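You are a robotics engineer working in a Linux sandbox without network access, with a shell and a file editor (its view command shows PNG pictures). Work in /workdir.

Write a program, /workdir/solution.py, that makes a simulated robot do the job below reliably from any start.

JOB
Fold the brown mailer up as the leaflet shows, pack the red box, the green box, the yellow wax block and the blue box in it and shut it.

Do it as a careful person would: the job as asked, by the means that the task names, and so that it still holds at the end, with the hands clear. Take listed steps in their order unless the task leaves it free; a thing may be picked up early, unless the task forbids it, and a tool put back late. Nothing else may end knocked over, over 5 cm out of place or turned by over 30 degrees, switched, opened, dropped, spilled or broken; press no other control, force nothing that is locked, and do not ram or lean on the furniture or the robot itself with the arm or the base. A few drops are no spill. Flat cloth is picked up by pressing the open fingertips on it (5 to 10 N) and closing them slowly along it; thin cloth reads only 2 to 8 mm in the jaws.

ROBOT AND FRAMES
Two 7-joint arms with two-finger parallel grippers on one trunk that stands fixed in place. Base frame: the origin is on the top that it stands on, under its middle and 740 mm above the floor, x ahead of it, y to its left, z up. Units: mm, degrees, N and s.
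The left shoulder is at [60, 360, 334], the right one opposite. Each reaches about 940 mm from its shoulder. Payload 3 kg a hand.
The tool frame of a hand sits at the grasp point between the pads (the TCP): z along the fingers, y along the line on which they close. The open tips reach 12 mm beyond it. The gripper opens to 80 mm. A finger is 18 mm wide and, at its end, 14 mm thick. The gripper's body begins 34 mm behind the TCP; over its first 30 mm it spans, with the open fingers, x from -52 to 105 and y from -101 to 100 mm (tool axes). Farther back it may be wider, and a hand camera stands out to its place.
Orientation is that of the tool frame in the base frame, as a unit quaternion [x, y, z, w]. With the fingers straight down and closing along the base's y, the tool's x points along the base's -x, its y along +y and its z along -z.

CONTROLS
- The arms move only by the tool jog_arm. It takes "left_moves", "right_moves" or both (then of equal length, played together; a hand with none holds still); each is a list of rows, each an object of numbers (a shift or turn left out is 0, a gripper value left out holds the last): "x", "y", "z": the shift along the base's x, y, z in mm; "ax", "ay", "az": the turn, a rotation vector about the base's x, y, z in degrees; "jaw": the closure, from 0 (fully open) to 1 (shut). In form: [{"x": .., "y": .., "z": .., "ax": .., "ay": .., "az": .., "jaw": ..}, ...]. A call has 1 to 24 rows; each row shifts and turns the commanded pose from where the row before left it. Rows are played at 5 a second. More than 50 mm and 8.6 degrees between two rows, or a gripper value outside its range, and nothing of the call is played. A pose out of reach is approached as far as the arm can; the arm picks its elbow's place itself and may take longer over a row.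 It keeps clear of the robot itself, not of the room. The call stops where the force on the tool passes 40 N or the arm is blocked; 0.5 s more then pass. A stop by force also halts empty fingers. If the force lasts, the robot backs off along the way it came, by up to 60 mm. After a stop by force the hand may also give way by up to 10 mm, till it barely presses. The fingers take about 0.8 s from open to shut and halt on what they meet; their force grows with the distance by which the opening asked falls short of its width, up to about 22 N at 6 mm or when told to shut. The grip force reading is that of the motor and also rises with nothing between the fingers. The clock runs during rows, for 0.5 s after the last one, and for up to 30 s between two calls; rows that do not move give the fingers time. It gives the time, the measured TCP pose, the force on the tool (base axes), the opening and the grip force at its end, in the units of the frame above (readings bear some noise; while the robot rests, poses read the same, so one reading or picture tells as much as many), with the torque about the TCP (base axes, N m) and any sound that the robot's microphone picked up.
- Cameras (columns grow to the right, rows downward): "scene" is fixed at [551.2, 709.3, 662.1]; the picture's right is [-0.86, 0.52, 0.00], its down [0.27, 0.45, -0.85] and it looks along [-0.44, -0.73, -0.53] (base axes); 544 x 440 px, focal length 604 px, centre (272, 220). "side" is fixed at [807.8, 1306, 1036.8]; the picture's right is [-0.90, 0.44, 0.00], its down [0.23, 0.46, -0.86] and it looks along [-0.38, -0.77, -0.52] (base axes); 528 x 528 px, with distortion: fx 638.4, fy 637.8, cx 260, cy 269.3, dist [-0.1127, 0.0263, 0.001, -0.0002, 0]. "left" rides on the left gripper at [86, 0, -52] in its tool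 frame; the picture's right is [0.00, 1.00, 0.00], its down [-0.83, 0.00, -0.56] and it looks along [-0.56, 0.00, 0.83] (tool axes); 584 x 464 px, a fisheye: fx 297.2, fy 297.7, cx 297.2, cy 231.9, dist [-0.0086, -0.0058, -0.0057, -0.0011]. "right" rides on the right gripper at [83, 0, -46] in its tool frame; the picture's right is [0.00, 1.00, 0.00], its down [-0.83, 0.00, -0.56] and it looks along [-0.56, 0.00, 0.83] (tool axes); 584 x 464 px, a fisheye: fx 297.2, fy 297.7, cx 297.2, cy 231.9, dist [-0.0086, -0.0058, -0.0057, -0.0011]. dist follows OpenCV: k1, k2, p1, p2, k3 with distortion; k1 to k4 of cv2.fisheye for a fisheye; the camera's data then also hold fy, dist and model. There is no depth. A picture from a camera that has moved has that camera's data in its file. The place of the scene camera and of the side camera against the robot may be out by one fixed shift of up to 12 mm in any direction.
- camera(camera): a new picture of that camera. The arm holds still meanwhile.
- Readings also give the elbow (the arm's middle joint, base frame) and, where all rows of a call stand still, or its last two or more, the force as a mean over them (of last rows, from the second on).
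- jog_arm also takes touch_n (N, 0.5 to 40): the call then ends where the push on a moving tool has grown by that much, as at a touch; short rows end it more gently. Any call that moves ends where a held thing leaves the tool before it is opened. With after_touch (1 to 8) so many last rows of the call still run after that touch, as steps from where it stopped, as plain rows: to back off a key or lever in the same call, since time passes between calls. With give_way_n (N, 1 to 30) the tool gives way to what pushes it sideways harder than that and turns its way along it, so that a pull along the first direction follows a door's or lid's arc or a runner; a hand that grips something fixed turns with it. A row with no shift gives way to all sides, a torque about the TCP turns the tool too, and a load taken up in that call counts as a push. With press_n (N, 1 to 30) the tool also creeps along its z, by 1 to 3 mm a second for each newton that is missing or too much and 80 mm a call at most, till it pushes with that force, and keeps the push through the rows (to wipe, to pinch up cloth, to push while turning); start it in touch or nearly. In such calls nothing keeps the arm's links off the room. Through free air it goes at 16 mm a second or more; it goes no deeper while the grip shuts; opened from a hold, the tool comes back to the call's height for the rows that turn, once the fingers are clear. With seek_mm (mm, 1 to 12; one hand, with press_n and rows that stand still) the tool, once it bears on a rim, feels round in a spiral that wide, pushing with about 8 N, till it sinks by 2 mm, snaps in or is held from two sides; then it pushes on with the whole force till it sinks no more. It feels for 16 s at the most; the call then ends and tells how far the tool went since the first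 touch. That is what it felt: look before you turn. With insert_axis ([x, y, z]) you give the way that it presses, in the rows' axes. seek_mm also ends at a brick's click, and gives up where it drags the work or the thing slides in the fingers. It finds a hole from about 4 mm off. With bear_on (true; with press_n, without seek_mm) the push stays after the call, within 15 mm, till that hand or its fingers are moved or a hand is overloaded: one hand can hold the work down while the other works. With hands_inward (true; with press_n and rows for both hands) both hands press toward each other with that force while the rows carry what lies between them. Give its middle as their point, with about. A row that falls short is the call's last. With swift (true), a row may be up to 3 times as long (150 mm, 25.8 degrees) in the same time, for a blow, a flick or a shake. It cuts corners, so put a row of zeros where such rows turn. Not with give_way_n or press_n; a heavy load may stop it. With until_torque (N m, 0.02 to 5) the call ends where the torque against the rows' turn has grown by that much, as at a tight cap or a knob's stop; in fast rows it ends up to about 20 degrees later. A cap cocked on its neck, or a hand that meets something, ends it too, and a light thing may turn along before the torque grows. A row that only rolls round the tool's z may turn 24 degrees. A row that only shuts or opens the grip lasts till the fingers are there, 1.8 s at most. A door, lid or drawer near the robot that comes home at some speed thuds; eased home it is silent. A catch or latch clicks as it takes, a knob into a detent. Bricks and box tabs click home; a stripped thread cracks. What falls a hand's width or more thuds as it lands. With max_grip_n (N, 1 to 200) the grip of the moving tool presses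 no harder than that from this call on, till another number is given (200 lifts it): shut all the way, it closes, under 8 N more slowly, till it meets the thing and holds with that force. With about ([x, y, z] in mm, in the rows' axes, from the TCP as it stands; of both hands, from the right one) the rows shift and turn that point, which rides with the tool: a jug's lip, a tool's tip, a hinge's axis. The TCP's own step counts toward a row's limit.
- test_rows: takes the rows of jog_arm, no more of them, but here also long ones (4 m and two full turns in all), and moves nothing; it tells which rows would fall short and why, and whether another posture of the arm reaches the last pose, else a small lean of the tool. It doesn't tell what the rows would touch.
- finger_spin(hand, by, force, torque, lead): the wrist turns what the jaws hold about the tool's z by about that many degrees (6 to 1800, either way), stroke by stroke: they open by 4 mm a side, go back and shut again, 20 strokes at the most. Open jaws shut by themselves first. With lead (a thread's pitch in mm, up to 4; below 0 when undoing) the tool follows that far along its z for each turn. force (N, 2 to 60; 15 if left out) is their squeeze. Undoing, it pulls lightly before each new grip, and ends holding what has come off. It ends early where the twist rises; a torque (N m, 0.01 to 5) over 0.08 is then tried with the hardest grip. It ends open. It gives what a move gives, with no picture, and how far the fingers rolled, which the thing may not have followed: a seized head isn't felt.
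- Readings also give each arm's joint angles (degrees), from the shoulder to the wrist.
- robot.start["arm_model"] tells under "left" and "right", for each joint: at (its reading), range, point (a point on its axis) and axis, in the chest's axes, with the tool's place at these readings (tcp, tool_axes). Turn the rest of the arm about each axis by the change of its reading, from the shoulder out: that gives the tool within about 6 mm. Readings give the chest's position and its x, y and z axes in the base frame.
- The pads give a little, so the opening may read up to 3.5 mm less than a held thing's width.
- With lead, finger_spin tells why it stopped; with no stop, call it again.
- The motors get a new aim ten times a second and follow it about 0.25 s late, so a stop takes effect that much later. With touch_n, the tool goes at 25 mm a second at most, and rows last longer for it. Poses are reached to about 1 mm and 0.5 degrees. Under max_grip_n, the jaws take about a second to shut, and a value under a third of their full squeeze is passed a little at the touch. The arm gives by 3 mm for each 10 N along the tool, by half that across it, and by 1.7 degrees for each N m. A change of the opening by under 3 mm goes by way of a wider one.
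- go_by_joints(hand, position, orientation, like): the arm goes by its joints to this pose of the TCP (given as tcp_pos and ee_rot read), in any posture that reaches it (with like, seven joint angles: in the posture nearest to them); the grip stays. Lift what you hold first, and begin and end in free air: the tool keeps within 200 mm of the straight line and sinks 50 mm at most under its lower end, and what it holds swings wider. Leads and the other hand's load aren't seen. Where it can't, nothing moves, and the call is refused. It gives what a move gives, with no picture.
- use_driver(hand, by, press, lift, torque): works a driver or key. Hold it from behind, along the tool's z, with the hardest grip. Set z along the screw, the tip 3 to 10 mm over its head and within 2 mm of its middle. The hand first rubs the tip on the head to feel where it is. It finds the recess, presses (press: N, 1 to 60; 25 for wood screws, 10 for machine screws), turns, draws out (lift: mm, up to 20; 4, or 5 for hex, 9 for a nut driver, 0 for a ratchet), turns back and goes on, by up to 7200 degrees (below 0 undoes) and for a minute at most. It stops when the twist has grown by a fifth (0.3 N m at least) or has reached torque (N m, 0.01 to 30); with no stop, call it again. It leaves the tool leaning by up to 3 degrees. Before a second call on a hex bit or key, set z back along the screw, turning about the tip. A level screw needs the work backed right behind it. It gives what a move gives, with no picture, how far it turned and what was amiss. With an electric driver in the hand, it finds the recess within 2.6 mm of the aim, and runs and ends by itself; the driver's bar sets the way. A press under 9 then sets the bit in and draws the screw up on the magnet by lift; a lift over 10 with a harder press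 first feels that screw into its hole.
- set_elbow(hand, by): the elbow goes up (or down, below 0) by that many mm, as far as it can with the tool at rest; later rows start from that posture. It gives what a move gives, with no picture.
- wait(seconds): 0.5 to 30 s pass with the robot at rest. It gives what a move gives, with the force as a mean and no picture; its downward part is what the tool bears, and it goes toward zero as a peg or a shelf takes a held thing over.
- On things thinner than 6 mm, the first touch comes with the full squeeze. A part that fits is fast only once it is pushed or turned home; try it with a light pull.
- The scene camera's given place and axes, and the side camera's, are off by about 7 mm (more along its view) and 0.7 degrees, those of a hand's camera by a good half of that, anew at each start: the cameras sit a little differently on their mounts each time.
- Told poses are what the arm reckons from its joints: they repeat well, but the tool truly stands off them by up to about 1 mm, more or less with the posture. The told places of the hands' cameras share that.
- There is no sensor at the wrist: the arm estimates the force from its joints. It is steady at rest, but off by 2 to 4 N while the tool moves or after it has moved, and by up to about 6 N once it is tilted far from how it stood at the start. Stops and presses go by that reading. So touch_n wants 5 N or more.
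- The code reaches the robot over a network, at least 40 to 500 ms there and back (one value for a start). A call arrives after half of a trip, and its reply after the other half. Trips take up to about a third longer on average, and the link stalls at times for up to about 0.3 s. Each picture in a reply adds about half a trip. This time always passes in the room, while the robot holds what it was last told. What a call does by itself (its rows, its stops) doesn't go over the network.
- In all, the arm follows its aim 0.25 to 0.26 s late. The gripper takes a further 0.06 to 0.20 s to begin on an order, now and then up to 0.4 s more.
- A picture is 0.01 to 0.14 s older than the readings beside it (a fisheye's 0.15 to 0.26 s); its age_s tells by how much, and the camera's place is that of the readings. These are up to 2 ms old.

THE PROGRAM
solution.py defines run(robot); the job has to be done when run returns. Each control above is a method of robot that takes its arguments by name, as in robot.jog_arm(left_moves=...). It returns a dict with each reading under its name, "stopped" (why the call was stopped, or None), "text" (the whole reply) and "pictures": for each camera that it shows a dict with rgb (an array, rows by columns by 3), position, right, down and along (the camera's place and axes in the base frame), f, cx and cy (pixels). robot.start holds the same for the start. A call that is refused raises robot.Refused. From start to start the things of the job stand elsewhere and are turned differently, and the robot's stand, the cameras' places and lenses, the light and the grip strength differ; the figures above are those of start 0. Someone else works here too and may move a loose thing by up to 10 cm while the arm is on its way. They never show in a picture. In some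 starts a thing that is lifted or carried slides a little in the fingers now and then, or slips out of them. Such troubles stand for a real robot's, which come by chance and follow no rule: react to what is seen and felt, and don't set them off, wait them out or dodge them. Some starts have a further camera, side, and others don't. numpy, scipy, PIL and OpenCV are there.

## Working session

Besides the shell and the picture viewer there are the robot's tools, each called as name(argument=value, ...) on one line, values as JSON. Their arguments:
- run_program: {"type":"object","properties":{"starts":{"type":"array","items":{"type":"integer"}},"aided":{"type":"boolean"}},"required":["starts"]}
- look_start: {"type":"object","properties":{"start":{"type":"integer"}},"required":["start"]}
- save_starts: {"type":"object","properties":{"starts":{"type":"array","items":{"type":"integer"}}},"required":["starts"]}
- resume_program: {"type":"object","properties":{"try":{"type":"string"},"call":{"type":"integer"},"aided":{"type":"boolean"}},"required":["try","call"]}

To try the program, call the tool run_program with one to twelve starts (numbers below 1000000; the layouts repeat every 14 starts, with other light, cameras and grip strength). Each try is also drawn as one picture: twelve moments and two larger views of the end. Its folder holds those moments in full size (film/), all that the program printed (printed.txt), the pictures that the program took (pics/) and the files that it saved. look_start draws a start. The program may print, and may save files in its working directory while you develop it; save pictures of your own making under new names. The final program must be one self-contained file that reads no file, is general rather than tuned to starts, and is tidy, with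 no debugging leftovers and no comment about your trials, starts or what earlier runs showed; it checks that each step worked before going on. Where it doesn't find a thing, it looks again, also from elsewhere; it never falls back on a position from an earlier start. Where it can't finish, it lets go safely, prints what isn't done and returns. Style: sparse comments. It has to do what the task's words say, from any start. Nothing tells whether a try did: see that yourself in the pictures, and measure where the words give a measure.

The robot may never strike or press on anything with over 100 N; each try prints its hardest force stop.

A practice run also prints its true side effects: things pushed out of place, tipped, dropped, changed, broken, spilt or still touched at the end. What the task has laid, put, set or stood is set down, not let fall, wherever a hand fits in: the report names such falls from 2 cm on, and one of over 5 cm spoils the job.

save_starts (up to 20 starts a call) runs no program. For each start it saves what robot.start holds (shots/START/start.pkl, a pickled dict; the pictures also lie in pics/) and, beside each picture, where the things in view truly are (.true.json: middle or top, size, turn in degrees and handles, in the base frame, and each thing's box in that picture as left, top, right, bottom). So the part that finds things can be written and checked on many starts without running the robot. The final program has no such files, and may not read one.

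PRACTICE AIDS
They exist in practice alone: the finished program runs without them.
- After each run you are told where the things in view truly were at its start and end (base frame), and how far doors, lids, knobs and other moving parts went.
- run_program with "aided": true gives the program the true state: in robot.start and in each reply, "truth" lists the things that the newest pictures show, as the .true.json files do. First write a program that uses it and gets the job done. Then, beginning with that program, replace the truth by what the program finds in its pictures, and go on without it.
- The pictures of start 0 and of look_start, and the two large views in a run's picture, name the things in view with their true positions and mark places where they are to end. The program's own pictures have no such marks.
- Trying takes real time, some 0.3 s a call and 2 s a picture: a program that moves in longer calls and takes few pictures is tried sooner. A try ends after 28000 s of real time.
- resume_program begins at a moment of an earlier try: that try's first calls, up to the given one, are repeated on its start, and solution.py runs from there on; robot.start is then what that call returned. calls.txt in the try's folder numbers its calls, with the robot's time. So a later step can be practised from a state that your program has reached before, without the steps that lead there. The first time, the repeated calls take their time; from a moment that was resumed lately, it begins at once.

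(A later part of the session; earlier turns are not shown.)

View /workdir/v/s.png

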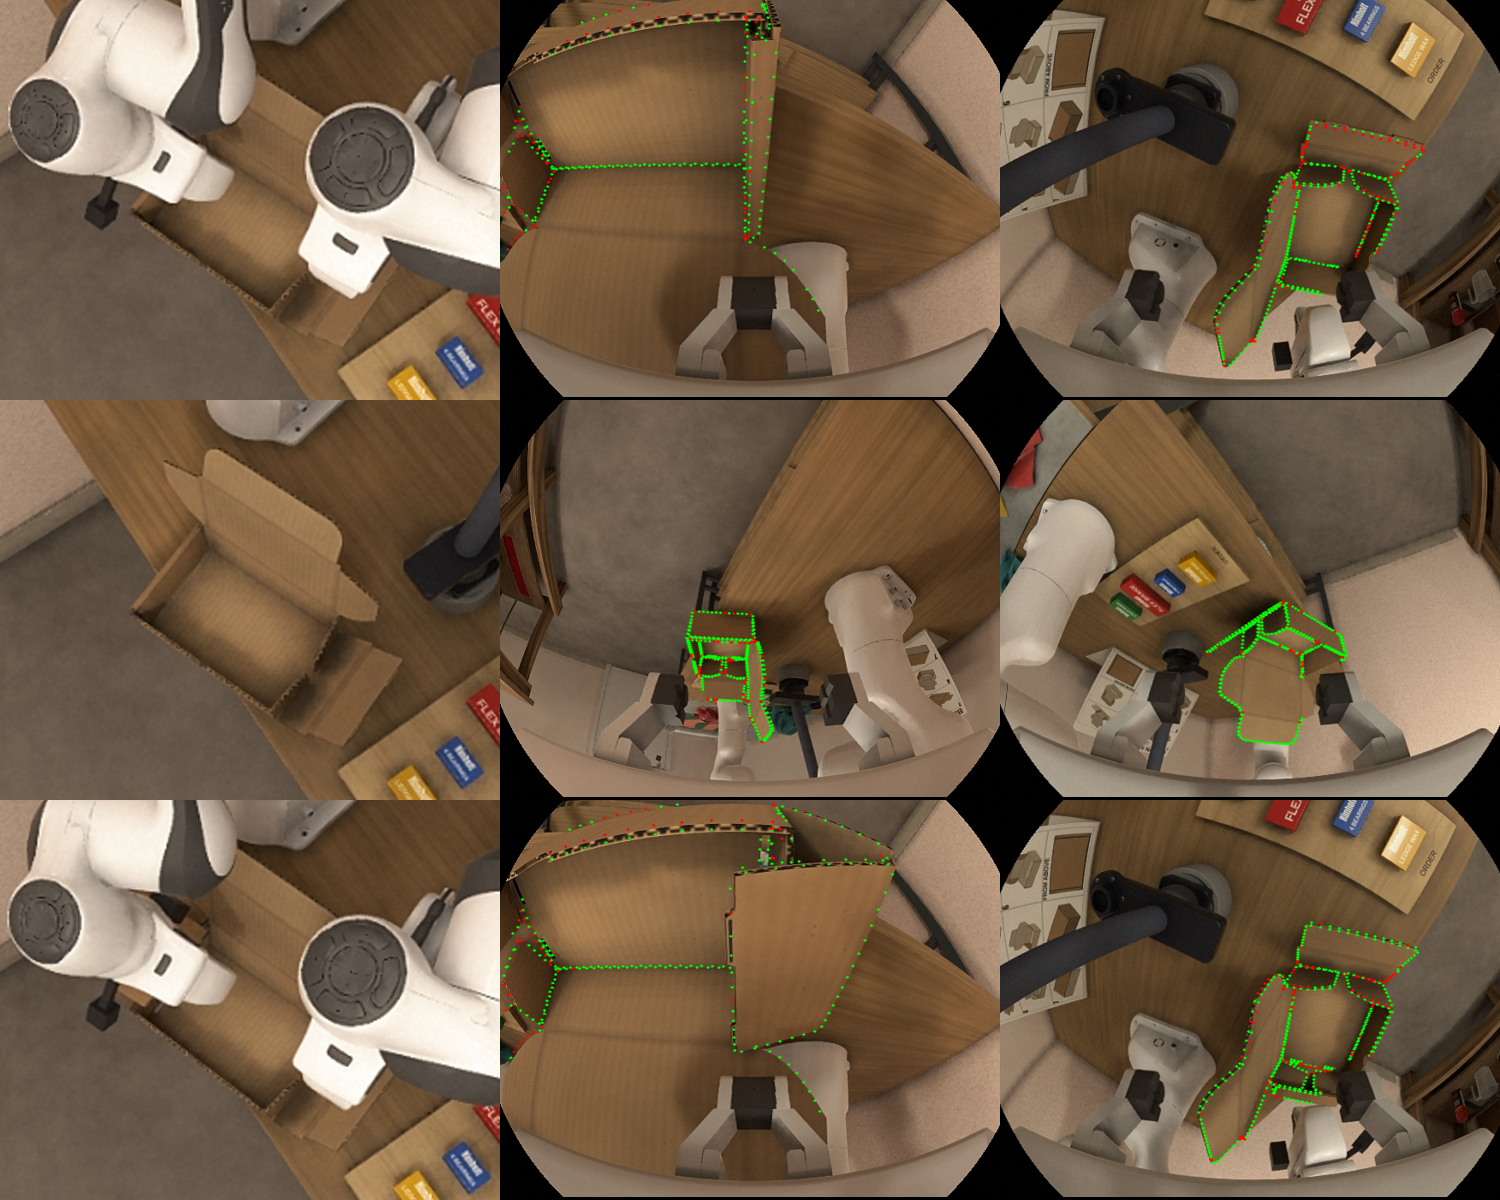

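```bash
cd /workdir && wc -l core.py model.py sight.py strokes.py job.py && cat job.py
```

```text
  471 core.py
  117 model.py
  393 sight.py
  327 strokes.py
  639 job.py
 1947 total
from strokes import *


# ---------------------------------------------------------------- the job

class Job:
    def __init__(self, robot):
        self.arms, self.box, self.packing_place, self.goods = Arms(robot), None, None, {}
        self.mounts, self.grips, self.doubts, self.latched = list(np.zeros((2, len(MOUNT_ERRORS)))), {}, [], set()

    # ---- looking

    def views(self, *arms):
        self.arms.wait(0.5)
        parts = self.arms.balls(NEAR), self.arms.balls(FAR), (TRUNK_BALLS[:, :3], TRUNK_BALLS[:, 3])
        balls = [np.concatenate(part) for part in zip(*parts)]
        return [View(self.arms.picture(arm), self.mounts[arm], balls) for arm in arms or (NEAR, FAR)]

    def look(self, bends=()):
        """Checks the mailer's place and bends, of which the given ones are new."""
        self.box, views, doubts = self.box.bent(dict(bends)), self.views(), [name for name in bends if name in self.doubts]
        box = recognise(self.box, views, doubts) or recognise(self.box, views, doubts, 126, 45, unmoved=0.48)
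        if box is None:
            raise Failed("the mailer isn't seen where it should be")
        self.box = box

    def overview(self, x):
        for arm in (NEAR, FAR):
            self.go(arm, [(vec(x, 190 if arm == FAR else -190, 400), hand(0), 80)])
        return self.views()

    def survey(self):
        """Finds the mailer and what bounds the work, and sets the hand cameras true on the flat blank."""
        self.arms.together([[(vec(*p[:2], 410), R, g), (vec(420, y, 410), R, g)]
                            for (p, R, g), y in zip(self.arms.aim, (-220, 220))], speed=200)
        for x in (340, 280):
            views = self.overview(x)
            found = [box for y in (-160, 160) if (box := recognise(Mailer(130, y, 90), views, (), 133, 180, least=0.45))]
            if found:
                break
        else:
            raise Failed("the mailer isn't found")
        self.box = max(found, key=lambda box: score(box, views, 2))
        if self.box.place[1] > 0:
            self.arms.mirror()
            self.box, views = self.box.put((0, 0, 180) + self.box.place * (1, -1, -1)), self.views()
        facing_leaflet = survey_leaflet(views)
        for arm, headings in ((NEAR, (0, 60, 180)), (FAR, (0, 90, 180))):
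            self.stand_by(1 - arm)
            for a in headings:
                self.go(arm, *([(vec(*p) + 50 * heading(a), hand(a), 80)]
                               for p in ((170, -130, 220), (200, -90, 240), (230, -60, 260), (260, -60, 320))))
                views += self.views(arm)
        self.box = refine(self.box, views, (), (12, 10, 8, 6, 5, 4, 3, 3, 2, 2, 1.5, 1, 1), self.mounts)
        if support(self.box, views)[1] < 0.68:
            self.mounts = list(np.zeros_like(self.mounts))
            raise Failed("the pictures of the mailer don't agree")
        self.box.place[2] = wrap(self.box.place[2])
        if not facing_leaflet:
            survey_edge(views[2:])
        self.note_goods(views[:2])
        survey_board(views[FAR], self.goods)

    def note_goods(self, views, names=GOODS):
        for name in names:
            self.goods[name] = max((find_good(view, name) for view in views), key=lambda option: option[0])[1]

    def find_mailer(self):
        """Looks for the mailer afresh, from above and from both sides."""
        for x in (340, 280, 400):
            views = self.overview(x)
            for arm in (NEAR, FAR):
                self.stand_by(arm)
            box = recognise(self.box, views + self.views(), self.doubts, 126, 45)
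            if box:
                self.box = box
                return
        raise Failed("the mailer isn't found")

    # ---- moving about

    def go(self, arm, *paths, sweeping=False):
        self.arms.things = cKDTree(self.box.cloud()) if self.box else None
        return self.arms.approach(arm, *paths, sweeping=sweeping)

    def approach(self, arm, *paths, sweeping=False):
        """Brings the hand to the start of one of the mailer's paths, and looks again unless that is held."""
        path = paths[self.go(arm, *map(self.box.path, paths), sweeping=sweeping)]
        if not (self.grips or self.arms.pressing):
            self.confirm()
        return self.box.path(path)

    def confirm(self):
        was = self.box.place
        self.look()
        if np.linalg.norm((self.box.place - was) * (1, 1, 2)) > 15:
            raise Failed("the mailer has moved")

    def stand_by(self, arm):
        pose = (vec(370, 300, 290), hand(60, 15, 60), 60) if arm == FAR else (vec(370, -520, 300), hand(-65, 15, -65), 60)
        if np.linalg.norm(self.arms.aim[arm][0] - pose[0]) > 5:
            self.go(arm, [pose])

    def descend(self, arm, pose, slow):
        self.arms.move(arm, [raised(pose, slow + 6), raised(pose, slow)], speed=150)
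        self.arms.move(arm, [pose], speed=7, jolts=2)

    def hold(self, path, force):
        self.stand_by(NEAR)
        self.descend(FAR, self.approach(FAR, path)[1], 5)
        self.arms.press(FAR, force)

    def lift(self, arm, by=120):
        self.arms.move(arm, [raised(self.arms.aim[arm], by)], speed=150, undo=False)
        if self.arms.pressing.pop(arm, None):
            self.arms.aim[arm] = (*self.arms.pose(arm), self.arms.aim[arm][2])

    def release(self, arm, by):
        self.arms.shift(arm, 0 * UP, max(60, self.arms.aim[arm][2]), max_grip_n=200)
        self.grips.pop(arm, None)
        self.lift(arm, by)

    def withdraw(self):
        """Opens both hands and takes them up, the higher one first."""
        for arm in sorted((NEAR, FAR), key=lambda arm: -self.arms.aim[arm][0][2]):
            try:
                self.release(arm, np.clip(340 - self.arms.aim[arm][0][2], 0, 110))
            except Failed as why:
                print(f"While withdrawing, {why}.")

    # ---- moving the mailer

    def drag(self, goal):
        """One stroke that slides the flat mailer under the fingertips, which slip as they go."""
        shift, yaw = (goal - self.box.place) * (1, 1, 0), self.box.place[2]
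        shift = unit(shift) * min(130, np.linalg.norm(shift) * 1.3) @ turn(2, yaw)
        chord = self.box.chord()
        if 3 < chord < 50:
            spots = [(u, 40, hand(-90, 10, 90)) for u in (0, -12, -24, 12)]
        elif chord > 3 and sin(yaw) < 0:
            spots = [(-8, v, hand(-90, 7, -90)) for v in (-45, -10, 25)]
        else:
            along = (-45, -95) if chord > 3 else (115, 60) if sin(yaw) < 0 else (0, -35, -95)
            spots = [(0, v, hand(a - yaw, 10, 40 - yaw)) for v in along for a in (40, 220)]
        self.stand_by(NEAR)
        strokes = [moved(pressing(*spot), -UP) for spot in spots]
        path = self.approach(FAR, *(stroke + moved(stroke[::-1], shift) for stroke in strokes), sweeping=True)
        self.descend(FAR, path[1], 6)
        self.arms.move(FAR, path[2:3], speed=16, jolts=8, undo=False)
        self.lift(FAR, 100)
        self.box = self.box.put(self.box.place + 0.7 * turn(2, yaw) @ shift)
        self.look()

    def pinch(self, arm, grips, places):
        """Pinches the front wall or the tuck flap, which sets it upright; returns the places that it can be led to."""
        panel = grips[0][0]

        def taking(grip):
            p, R, _ = pinching(*grip)
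            edge = self.box.local(self.box.point(panel, p[0], -112 if panel == "front" else 300))
            return self.box.path([(edge + 60 * UP, R, 60), (edge, R, 60), (p, R, 30), (p, R, 0), (p, R, 0)])

        options = [(grip, places[:int(len(places) * share) + 1]) for share in (1, 0.6, 0.3) for grip in grips]
        paths = [taking(grip) + leading(grip, part) for grip, part in options]
        grip, part = options[self.go(arm, *(path + [raised(path[-1], 90 if panel == "front" else 50)] for path in paths), sweeping=True)]
        self.confirm()
        self.arms.move(arm, taking(grip))
        if not 0.3 < self.arms.gap(arm) < 8:
            raise Failed("the mailer wasn't gripped")
        self.grips[arm], self.box = grip, self.box.bent(PINCHED[panel])
        return part

    def unpinch(self, arm):
        """Lets go of the front wall, which is rocked off a pad that it clings to."""
        p, R, _ = self.arms.aim[arm]
        for _ in range(3):
            self.arms.move(arm, [(p, R, 60)])
            self.look()
            if abs(self.box.local(p)[1] + HALF_V + CARD) < 20:
                break
            self.arms.move(arm, [(p, R @ turn(0, a), 26) for a in (0, 25, -25, 0)])
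        self.release(arm, 90)

    def steer(self, goal, handle, holder=None, grip=None):
        """Leads the mailer toward the goal by the handle, and lets go unless that is the holder's wanted grip."""
        free = {panel: self.box.angles[panel] for panel in PINCHED[handle]}
        places = self.box.bent(PINCHED[handle]).way(goal, pinching(handle, 0, 0)[0])
        if not self.grips:
            short = grip and abs(goal[2] - self.box.place[2]) < 45
            if short and np.abs(goal - self.box.place).max() > 8:
                short = any(room > 3 for room, _ in postures(holder, from_above(leading(grip, [self.box.place] + places), 70)))
            arm, grips = (holder, [grip]) if short else (FAR, [(handle, u, a) for u in (-40, 40) for a in (0, 180)])
            self.stand_by(1 - arm)
            places = self.pinch(arm, grips, places)
        (arm, held), = self.grips.items()
        self.stand_by(1 - arm)
        self.arms.move(arm, leading(held, places), speed=70, spin=35 if handle == "front" else 20, jolts=2)
        self.box = self.box.put(places[-1])
        if (arm, held) == (holder, grip):
            self.look()
        elif handle == "front":
            self.unpinch(arm)
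        else:
            self.release(arm, 50)
            self.look(free)

    def bring(self, wish, station, holder=None, grip=None, near=20):
        """Slides the mailer to a good place near the wish; the holder, if any, is left with that grip on it."""
        upright = self.box.angles["front"] > 50
        if not upright and self.box.angles["back"] > 58 and abs(wish[2] - self.box.place[2]) > 25:
            self.swing_round(station.best(vec(*wish), 12)[0])
        wish = vec(*wish[:2], wish[2] if upright else self.box.place[2])
        if np.abs(wish - self.box.place).max() < near and station.room(self.box.place) > 10:
            goal, room = self.box.place, 10
        else:
            goal, room = station.best(wish, 30 if upright else 0)
        for _ in range(9):
            off = np.abs(goal - self.box.place)
            there = (off < (4, 4, 2)).all() or off.max() < near and station.room(self.box.place) > min(6, room / 2, room - 2)
            if there and self.grips == ({holder: grip} if grip else {}):
                return
            if upright:
                self.steer(goal, "front", holder, grip)
            else:
                self.drag(goal)
        raise Failed("the mailer doesn't slide into place")

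    def swing_round(self, goal):
        """Turns the mailer by its tuck flap, which is too springy to place it exactly."""
        for slack in (4, 4, 4, 6, 8, 12):
            if abs(goal[2] - self.box.place[2]) > slack:
                self.steer(goal, "tuck")

    def present(self, side, wish, paths, scenes=(), borne=()):
        """Has one arm hold the front wall while the other can follow the paths on that side; returns that one."""
        worker, grip = FAR if side > 0 else NEAR, ("front", -70 * side, 90 + 90 * side)
        holding = 1 - worker, from_above([pinching(*grip)], 70)
        station = Station(self.box, [[holding, (worker, path)] for path in paths] + list(scenes), [PINCHED["front"]], borne)
        self.bring(wish, station, 1 - worker, grip, 60)
        return worker

    # ---- folding

    def expect(self, panel, least, most=180):
        if not least <= self.box.angles[panel] <= most:
            name = panel if isinstance(panel, str) else panel[0]
            raise Failed(f"the {name} panel is bent by {self.box.angles[panel]:.0f} degrees")

    def crease(self, arm, path, seconds, flat=True):
        """Feels for the bench and a flap's edge, lifts the flap by that edge and lets it spring back."""
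        above, beside, *path = self.box.path(path)
        out = unit((beside[0] - path[0][0]) * (1, 1, 0))
        self.arms.move(arm, [above])
        self.descend(arm, beside, 2)
        if flat:
            self.arms.move(arm, [raised(beside, -5)], speed=5, jolts=2)
            path = moved(path, UP * (self.arms.pose(arm)[0][2] + 0.4 - path[0][0][2]))
            self.arms.move(arm, moved(path[:1], 8 * out))
        if self.arms.move(arm, moved(path[:1], 8 * out) + moved(path[:1], -8 * out), speed=7, jolts=2, touch_n=5):
            raise Failed("an edge of the mailer wasn't felt")
        path = moved(path, out * ((self.arms.pose(arm)[0] - path[0][0]) @ out))
        self.arms.move(arm, path[:2], speed=8, jolts=2)
        self.arms.move(arm, path[2:], speed=25, jolts=3)
        self.arms.wait(seconds)
        self.arms.move(arm, moved(path[-1:], 8 * out + 12 * UP) + moved(path[-1:], 40 * out + 15 * UP))

    def front_wall(self):
        overhangs = Bench.edge < 340
        hold = pressing(80, 10, hand(-90, 12, 90))
        lift = [] if overhangs else edge_lift(flap_path(FRONT - (16, 0, 0), -90, 62.5, FRONT_LIFT, 70), -90)
        rows = (FRONT_SCOOP if overhangs else FRONT_CATCH) + FRONT_PUSH
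        push = from_above(flap_path(FRONT - (56, 0, 0), -90, 62.5, rows, 70), 70 if overhangs else 15)
        push += push[-2:-7:-1] + moved(push[-6:-5], vec(0, -25, 70))
        station = Station(self.box, [[(FAR, hold), (NEAR, lift + push)]], [{}, {"front": 90}, {"front": 145}],
                          overhanging=[(u, -108, 0) for u in (-100, -10) if overhangs])
        self.bring((Bench.edge - 62, -165, 90) if overhangs else (240, -165, 90), station, near=12)
        self.hold(hold, 20)
        self.approach(NEAR, lift + push)
        for _ in range(3 if lift else 0):
            if self.box.angles["front"] < 15:
                self.crease(NEAR, lift, 2)
                self.look({"front": 22})
        self.expect("front", 15 if lift else -5)
        path = self.box.path(push)
        self.arms.move(NEAR, path[:2])
        self.arms.move(NEAR, path[2:-6], speed=35, jolts=3)
        self.arms.wait(15)
        self.arms.move(NEAR, path[-6:], speed=80)
        self.lift(FAR)
        self.look({"front": 87, ("front ear", 1): -10, ("front ear", -1): -10})
        self.expect("front", 78)

    def start_lid(self):
        """Lifts a lid that lies on the bench, so that it keeps a slope."""
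        hold = pressing(-6, 37, hand(-90, 4, 90))
        lift = edge_lift(flap_path(BACK, 90, 243.5, LID_LIFT, 48), 90)
        self.bring((85, -155, -90), Station(self.box, [[(FAR, hold), (NEAR, lift)]], [{}, {"back": 20}, {"back": 50}]), near=12)
        self.hold(hold, 18)
< truncated lines 306-332 >
...      self.descend(FAR, self.box.path(pressing(-8, 31, hand(-90, 18, -90)))[1], 5)
        self.arms.press(FAR, 15)
        self.arms.move(NEAR, path, speed=70)
        self.arms.wait(2)
        self.arms.move(NEAR, path[::-1])

    def back_wall(self):
        overhangs = Bench.edge < 340
        for least, stage in () if overhangs else ((7, self.start_lid), (30, self.raise_lid)):
            if self.box.chord() < least:
                stage()
        hold = pressing(-15, -40, hand(-90, 12, -90)) if overhangs else pressing(-8, -50, hand(-90, 7, -90))
        up, push, leave = back_paths(self.box, overhangs)
        station = Station(self.box, [[(FAR, hold), (NEAR, up + push + leave)]], [{}, {"back": 45}, {"back": 135, "lid": -30}],
                          overhanging=[(u, 270, 0) for u in (-60, 10) if overhangs])
        self.bring((225, -130, 222) if overhangs else (190, -155, -90), station, near=12)
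        self.hold(hold, 18)
        self.arms.move(NEAR, self.approach(NEAR, up + push + leave, sweeping=True)[:len(up)], speed=70, jolts=3)
        self.arms.wait(5)
        self.arms.move(NEAR, self.box.path(push), speed=45, jolts=0)
        self.arms.wait(15)
        if not overhangs:
            self.arms.move(NEAR, self.box.path(leave[:-1]))
            self.straighten_lid()
        self.arms.move(NEAR, self.box.path(leave if overhangs else leave[-1:]))
        self.lift(FAR)
        was, bends = self.box.place, {"back": 75, "lid": -4, "tuck": -8 * overhangs}
        self.box = self.box.bent(bends)
        self.go(FAR, *(self.box.path([raised(pinching("front", u, a), 90)]) for u, a in ((40, 0), (-40, 180), (-40, 0), (40, 180))))
        self.look(bends)
        self.expect("back", 72 if np.abs(self.box.place - was).max() > 5 else 67)

    def ears(self, side):
        paths = {(end + " ear", side): ear_path(end, side, wall) for end, wall in (("front", HELD), ("back", self.box.angles["back"]))}
        arm = self.present(side, (280, -180, 94) if side > 0 else (250, -60, 108), paths.values())
        for ear, path in paths.items():
            if self.box.angles[ear] < 70:
                path = self.approach(arm, path)
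                self.arms.move(arm, path[:-4], speed=45, jolts=2)
                self.arms.wait(5)
                self.arms.move(arm, path[-4:])
                self.look({ear: 83})
                self.expect(ear, 70)

    def side_wall(self, side):
        path = side_lift(side)
        arm = self.present(side, (280, -180, 94) if side > 0 else (260, -105, 112), [path])
        self.approach(arm, path)
        heel = vec(-side * (HALF_U if self.box.angles["outer", -side] > 10 else 236), 0, 0)
        (p, R, g), tilt = pinching(*self.grips[1 - arm]), turn(1, -side * np.degrees(12 / (236 + abs(heel[0]))))
        level = self.arms.aim[1 - arm]
        self.arms.move(1 - arm, self.box.path([(heel + tilt @ (p - heel), tilt @ R, g)]))
        try:
            self.crease(arm, path, 6, flat=False)
        finally:
            self.arms.move(1 - arm, [level], speed=15)
        self.look({("outer", side): 48, ("rim", side): 6})
        self.expect(("outer", side), 36)

    def first_roll(self):
        roll, hook = whole_roll(self.box, -1), hook_path(self.box)
        self.present(-1, (260, -105, 112), [roll], [[(FAR, hook[:4]), (NEAR, roll)]], [(-HALF_U, 0, 0)])
        rest = self.roll_up(NEAR, -1)
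        self.unpinch(FAR)
        hook = self.approach(FAR, hook)
        self.arms.move(FAR, hook[:4], speed=60)
        self.look({"back": 85})
        self.roll_in(NEAR, -1, rest)
        self.arms.move(FAR, hook[4:])

    def second_roll(self):
        station = Station(self.box, [[(NEAR, backstop()), (FAR, whole_roll(self.box, 1))]], borne=[(HALF_U, 0, 0)])
        self.bring((280, -90, 100), station, near=60)
        self.stand_by(FAR)
        self.arms.move(NEAR, self.approach(NEAR, backstop()))
        rest = self.roll_up(FAR, 1)
        self.arms.shift(NEAR, -15 * heading(self.box.place[2]))
        self.look()
        self.roll_in(FAR, 1, rest)
        self.lift(NEAR)

    def roll_up(self, arm, side):
        """Sets the side wall upright and starts to curl it; returns the rows that are left."""
        up, rest = roll_rows(self.box, side)
        self.arms.move(arm, self.approach(arm, whole_roll(self.box, side))[:len(up) + 1], speed=50, jolts=2)
        bends = zip(("front ear", "back ear", "outer", "rim", "inner"), (90, 90, *up[-1]))
        self.box = self.box.bent({(panel, side): bend for panel, bend in bends})
        return rest

    def roll_in(self, arm, side, rows):
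        """Rolls the inner wall down, rocks both walls in a pinch and presses on their top, till the tabs click."""
        def leaning(lean, forward):
            return self.box.path(sided([(UP, turn(0, forward) @ hand(-90, lean, 0), 0)], side))[0][1]

        self.arms.heard = ""
        self.arms.move(arm, self.box.path(roll_path(side, rows)), speed=25)
        self.arms.shift(arm, 0 * UP, 0)
        p = self.arms.aim[arm][0]
        for lean in ROCKING:
            if "click" not in self.arms.heard:
                self.arms.move(arm, [(p, leaning(lean, rows[-1][5]), 0)], spin=12)
        self.release(arm, 70)
        if "click" not in self.arms.heard:
            self.arms.move(arm, from_above([(p + 20 * heading(self.box.place[2] + 90) + 45 * UP, leaning(0, 20), 0)], 22))
            self.arms.shift(arm, -18 * UP, speed=6, touch_n=16)
            self.arms.wait(1)
            self.lift(arm, 40)
        if "click" in self.arms.heard:
            self.latched.add(side)

    def roll(self, side):
        if side not in self.latched:
            (self.second_roll if self.latched else self.first_roll)()
        self.look({("outer", side): 90, ("rim", side): 80, ("inner", side): 100})
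        if side not in self.latched:
            raise Failed("the tabs didn't click")

    # ---- packing

    def turn_round(self, slack=8):
        box = self.box.bent({"lid": -3, "tuck": 0, ("wing", 1): 0, ("wing", -1): 0})
        scenes = [[(NEAR, packing(-43) + packing(47))]]
        scenes += [[(NEAR, stroke(box, 1)), (FAR, stroke(box, -1))] for stroke in (wing_twist, wing_squeeze)]
        scenes += [[(FAR, rear_stop())]]
        if self.packing_place is None or np.abs(self.box.place - self.packing_place).max() > slack:
            self.bring((238, -45, -86), Station(box, scenes, borne=[(0, 60, 0)]))
            self.packing_place = self.box.place
            self.stand_by(FAR)

    def hover(self, name):
        """Brings the open hand over the good and returns its path down, or None if that lies in the mailer."""
        grasps = [(camera, lean) for lean in (0, -10, 10, -20) for camera in (180, 0)]
        for vantage in ((170, 160), (170, 160), (220, 40), (200, -140), (120, 200), (260, 200), (260, 40), (170, 160)):
            block = self.goods.pop(name, None)
            if block is None:
                self.go(NEAR, *([(vec(*vantage, 300), hand(a), 80)] for a in (0, -45, 45)))
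            else:
                grasps.append(grasps.pop(self.go(NEAR, *(picking(block, *grasp) for grasp in grasps))))
            self.note_goods(self.views(NEAR), [name])
            now = self.goods[name]
            if now and self.inside(now):
                return None
            if block and now:
                now.yaw = block.yaw + wrap(now.yaw - block.yaw, 180)
                if np.linalg.norm(now.middle - block.middle) < 22 and abs(now.yaw - block.yaw) < 12:
                    return picking(now, *grasps[-1])
        raise Failed(f"the {name} isn't found")

    def inside(self, block):
        u, v, z = self.box.local(block.middle)
        return abs(u) < 85 and abs(v) < 55 and z < 50

    def pack(self, name):
        self.turn_round()
        self.go(FAR, [(vec(70, 735, 190), hand(270), 80)])
        pick = self.hover(name)
        if pick is None:
            return
        (p, R, _), width, (first, last) = pick[1], self.goods[name].size[1], SLOTS[name]
        lift = [(p + depth * R[:, 2], R, 0) for depth in (32, -61)]
        self.arms.move(NEAR, pick + moved(pick[1:], lift[0][0] - p), speed=120)
        try:
            self.arms.move(NEAR, lift[:1], max_grip_n=15)
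            self.arms.move(NEAR, lift[1:])
            self.check_held(name)
            path = self.approach(NEAR, packing(first))
            self.check_held(name)
            self.arms.move(NEAR, path, speed=70)
        except Failed:
            if abs(self.arms.gap(NEAR) - width) < 6:
                self.put_back(lift[1])
            raise
        self.arms.shift(NEAR, -14 * UP, speed=7, touch_n=6)
        self.arms.shift(NEAR, 2 * UP)
        self.arms.shift(NEAR, (last - first) * heading(self.box.place[2]), speed=25)
        self.arms.shift(NEAR, 0 * UP, width + 5, max_grip_n=200)
        self.lift(NEAR, 110)
        self.note_goods(self.views(NEAR), [name])
        if not (self.goods[name] and self.inside(self.goods[name])):
            raise Failed(f"the {name} isn't seen in the mailer")

    def put_back(self, above):
        try:
            self.go(NEAR, [above])
        finally:
            self.arms.shift(NEAR, -self.arms.aim[NEAR][0][2] * UP, speed=15, touch_n=6)

    def check_held(self, name):
        if abs(self.arms.gap(NEAR) - self.goods[name].size[1]) > 6:
            raise Failed(f"the {name} isn't in the hand")

    # ---- shutting

    def bend_wings(self):
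        """Each hand twists its wing in turn, while the other one steadies the lid."""
        self.stand_by(FAR)
        self.turn_round()
        paths = [self.approach(arm, wing_twist(self.box, side)) for arm, side in ((NEAR, 1), (FAR, -1))]
        self.arms.together([path[:4] for path in paths], speed=60)
        for arm, path in enumerate(paths):
            self.arms.move(arm, path[4:-5])
            self.arms.wait(5)
            self.arms.move(arm, path[-5:-2])
        self.arms.together([path[-2:] for path in paths], speed=80)
        if self.wings(53) < 45:
            raise Failed("the wings don't stay bent")

    def wings(self, likely):
        """Looks at the wings and returns the lesser bend."""
        self.look({("wing", 1): likely, ("wing", -1): likely})
        return min(self.box.angles["wing", side] for side in (1, -1))

    def bend_tuck(self):
        self.stand_by(FAR)
        self.turn_round(15)
        if self.box.angles["tuck"] < 18:
            path = self.approach(NEAR, *(tuck_twist(self.box, camera) for camera in (0, 180)))
            self.arms.move(NEAR, path[:4], speed=60)
            self.arms.move(NEAR, path[4:8], speed=40, spin=25)
            self.arms.wait(3)
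            self.arms.move(NEAR, path[8:], speed=80)
            self.look({"tuck": 27})
            self.expect("tuck", 18)
        path = self.approach(NEAR, *(tuck_push(self.box, camera) for camera in (0, 180)))
        self.arms.move(NEAR, path, speed=30)
        self.arms.wait(6)
        self.arms.move(NEAR, path[-2::-1], speed=60)
        self.look({"tuck": 60})
        self.expect("tuck", 50)

    def squeeze_wings(self):
        for enough in (82, 81, 78):
            self.turn_round(30)
            paths = [self.approach(arm, wing_squeeze(self.box, side)) for arm, side in ((NEAR, 1), (FAR, -1))]
            self.arms.together(paths, speed=25)
            self.arms.wait(5)
            self.arms.together([path[-2::-1] for path in paths], speed=60)
            if self.wings(85) >= enough:
                return
        raise Failed("the wings don't stay bent in")

    def bend_lid(self):
        if self.box.angles["lid"] < 12:
            self.squeeze_wings()
        self.stand_by(FAR)
        path = self.approach(NEAR, *(lid_push(self.box, camera) for camera in (0, 180)), sweeping=True)
        self.arms.move(NEAR, path[:3], speed=40)
        self.arms.move(NEAR, path[3:4], speed=6, jolts=2)
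        self.arms.move(NEAR, path[4:], speed=30, jolts=2)
        self.arms.wait(10)
        self.arms.move(NEAR, path[-2:-6:-1] + moved(path[-5:-4], vec(30, 0, 80)))
        self.look({"lid": 33, ("wing", 1): 84, ("wing", -1): 84})
        self.expect("lid", 17)

    def shut(self):
        self.turn_round(40)
        self.stand_by(NEAR)
        self.arms.move(FAR, self.approach(FAR, rear_stop()), speed=50)
        path = self.approach(NEAR, *(closing_path(self.box, camera) for camera in (0, 180)), sweeping=True)
        self.arms.move(NEAR, path[:5], speed=30, jolts=2)
        self.arms.move(NEAR, path[5:8], speed=30, jolts=2)
        self.arms.wait(2)
        self.arms.move(NEAR, path[8:], speed=30, jolts=2)
        self.arms.shift(NEAR, -14 * UP, speed=6, touch_n=15)
        self.arms.wait(10)
        self.lift(NEAR)
        self.arms.move(FAR, self.box.path(rear_stop()[1::-1]))
        self.look({"lid": 90, "tuck": 89, ("wing", 1): 89, ("wing", -1): 89})
        self.expect("lid", 84)

    # ---- the whole

    def steps(self):
        """Each step's name, its action, and the panels that it bends."""
        lid, wings = ["back", "lid"], [("wing", 1), ("wing", -1)]
        walls = [("raising the front wall", self.front_wall, ["front"]), ("raising the back wall", self.back_wall, lid)]
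        steps = walls if self.box is None or sin(self.box.place[2]) > 0 else walls[::-1]
        for s in (1, -1):
            steps += [("folding a pair of ears in", partial(self.ears, s), [("front ear", s), ("back ear", s)]),
                      ("raising a side wall", partial(self.side_wall, s), [("outer", s)])]
        steps += [("rolling a side wall in", partial(self.roll, s), [("outer", s), ("rim", s), ("inner", s)]) for s in (-1, 1)]
        steps += [("turning the mailer for packing", self.turn_round, [])]
        steps += [(f"packing the {name}", partial(self.pack, name), []) for name in GOODS]
        return steps + [("bending the wings", self.bend_wings, wings), ("bending the tuck flap", self.bend_tuck, ["tuck"]),
                        ("leading the wings in", self.bend_lid, ["lid"] + wings), ("shutting the lid", self.shut, ["lid", "tuck"])]

    def achieve(self, name, action, doubts):
        self.doubts = doubts
        for tries_left in (3, 2, 1, 0):
            try:
                return action()
            except Failed as why:
                if not tries_left:
                    raise
                print(f"While {name}, {why}; trying again.")
                self.withdraw()
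                if action != self.survey:
                    self.find_mailer()

    def work(self):
        steps = self.steps()
        try:
            self.achieve("surveying the bench", self.survey, [])
            steps = self.steps()
            while steps:
                self.achieve(*steps[0])
                del steps[0]
            print("The mailer is folded, packed and shut.")
        except (Failed, self.arms.robot.Refused) as why:
            print(f"Stopped: {why}. Not done: {', '.join(dict.fromkeys(step[0] for step in steps))}.")
        self.withdraw()


def run(robot):
    Job(robot).work()
```

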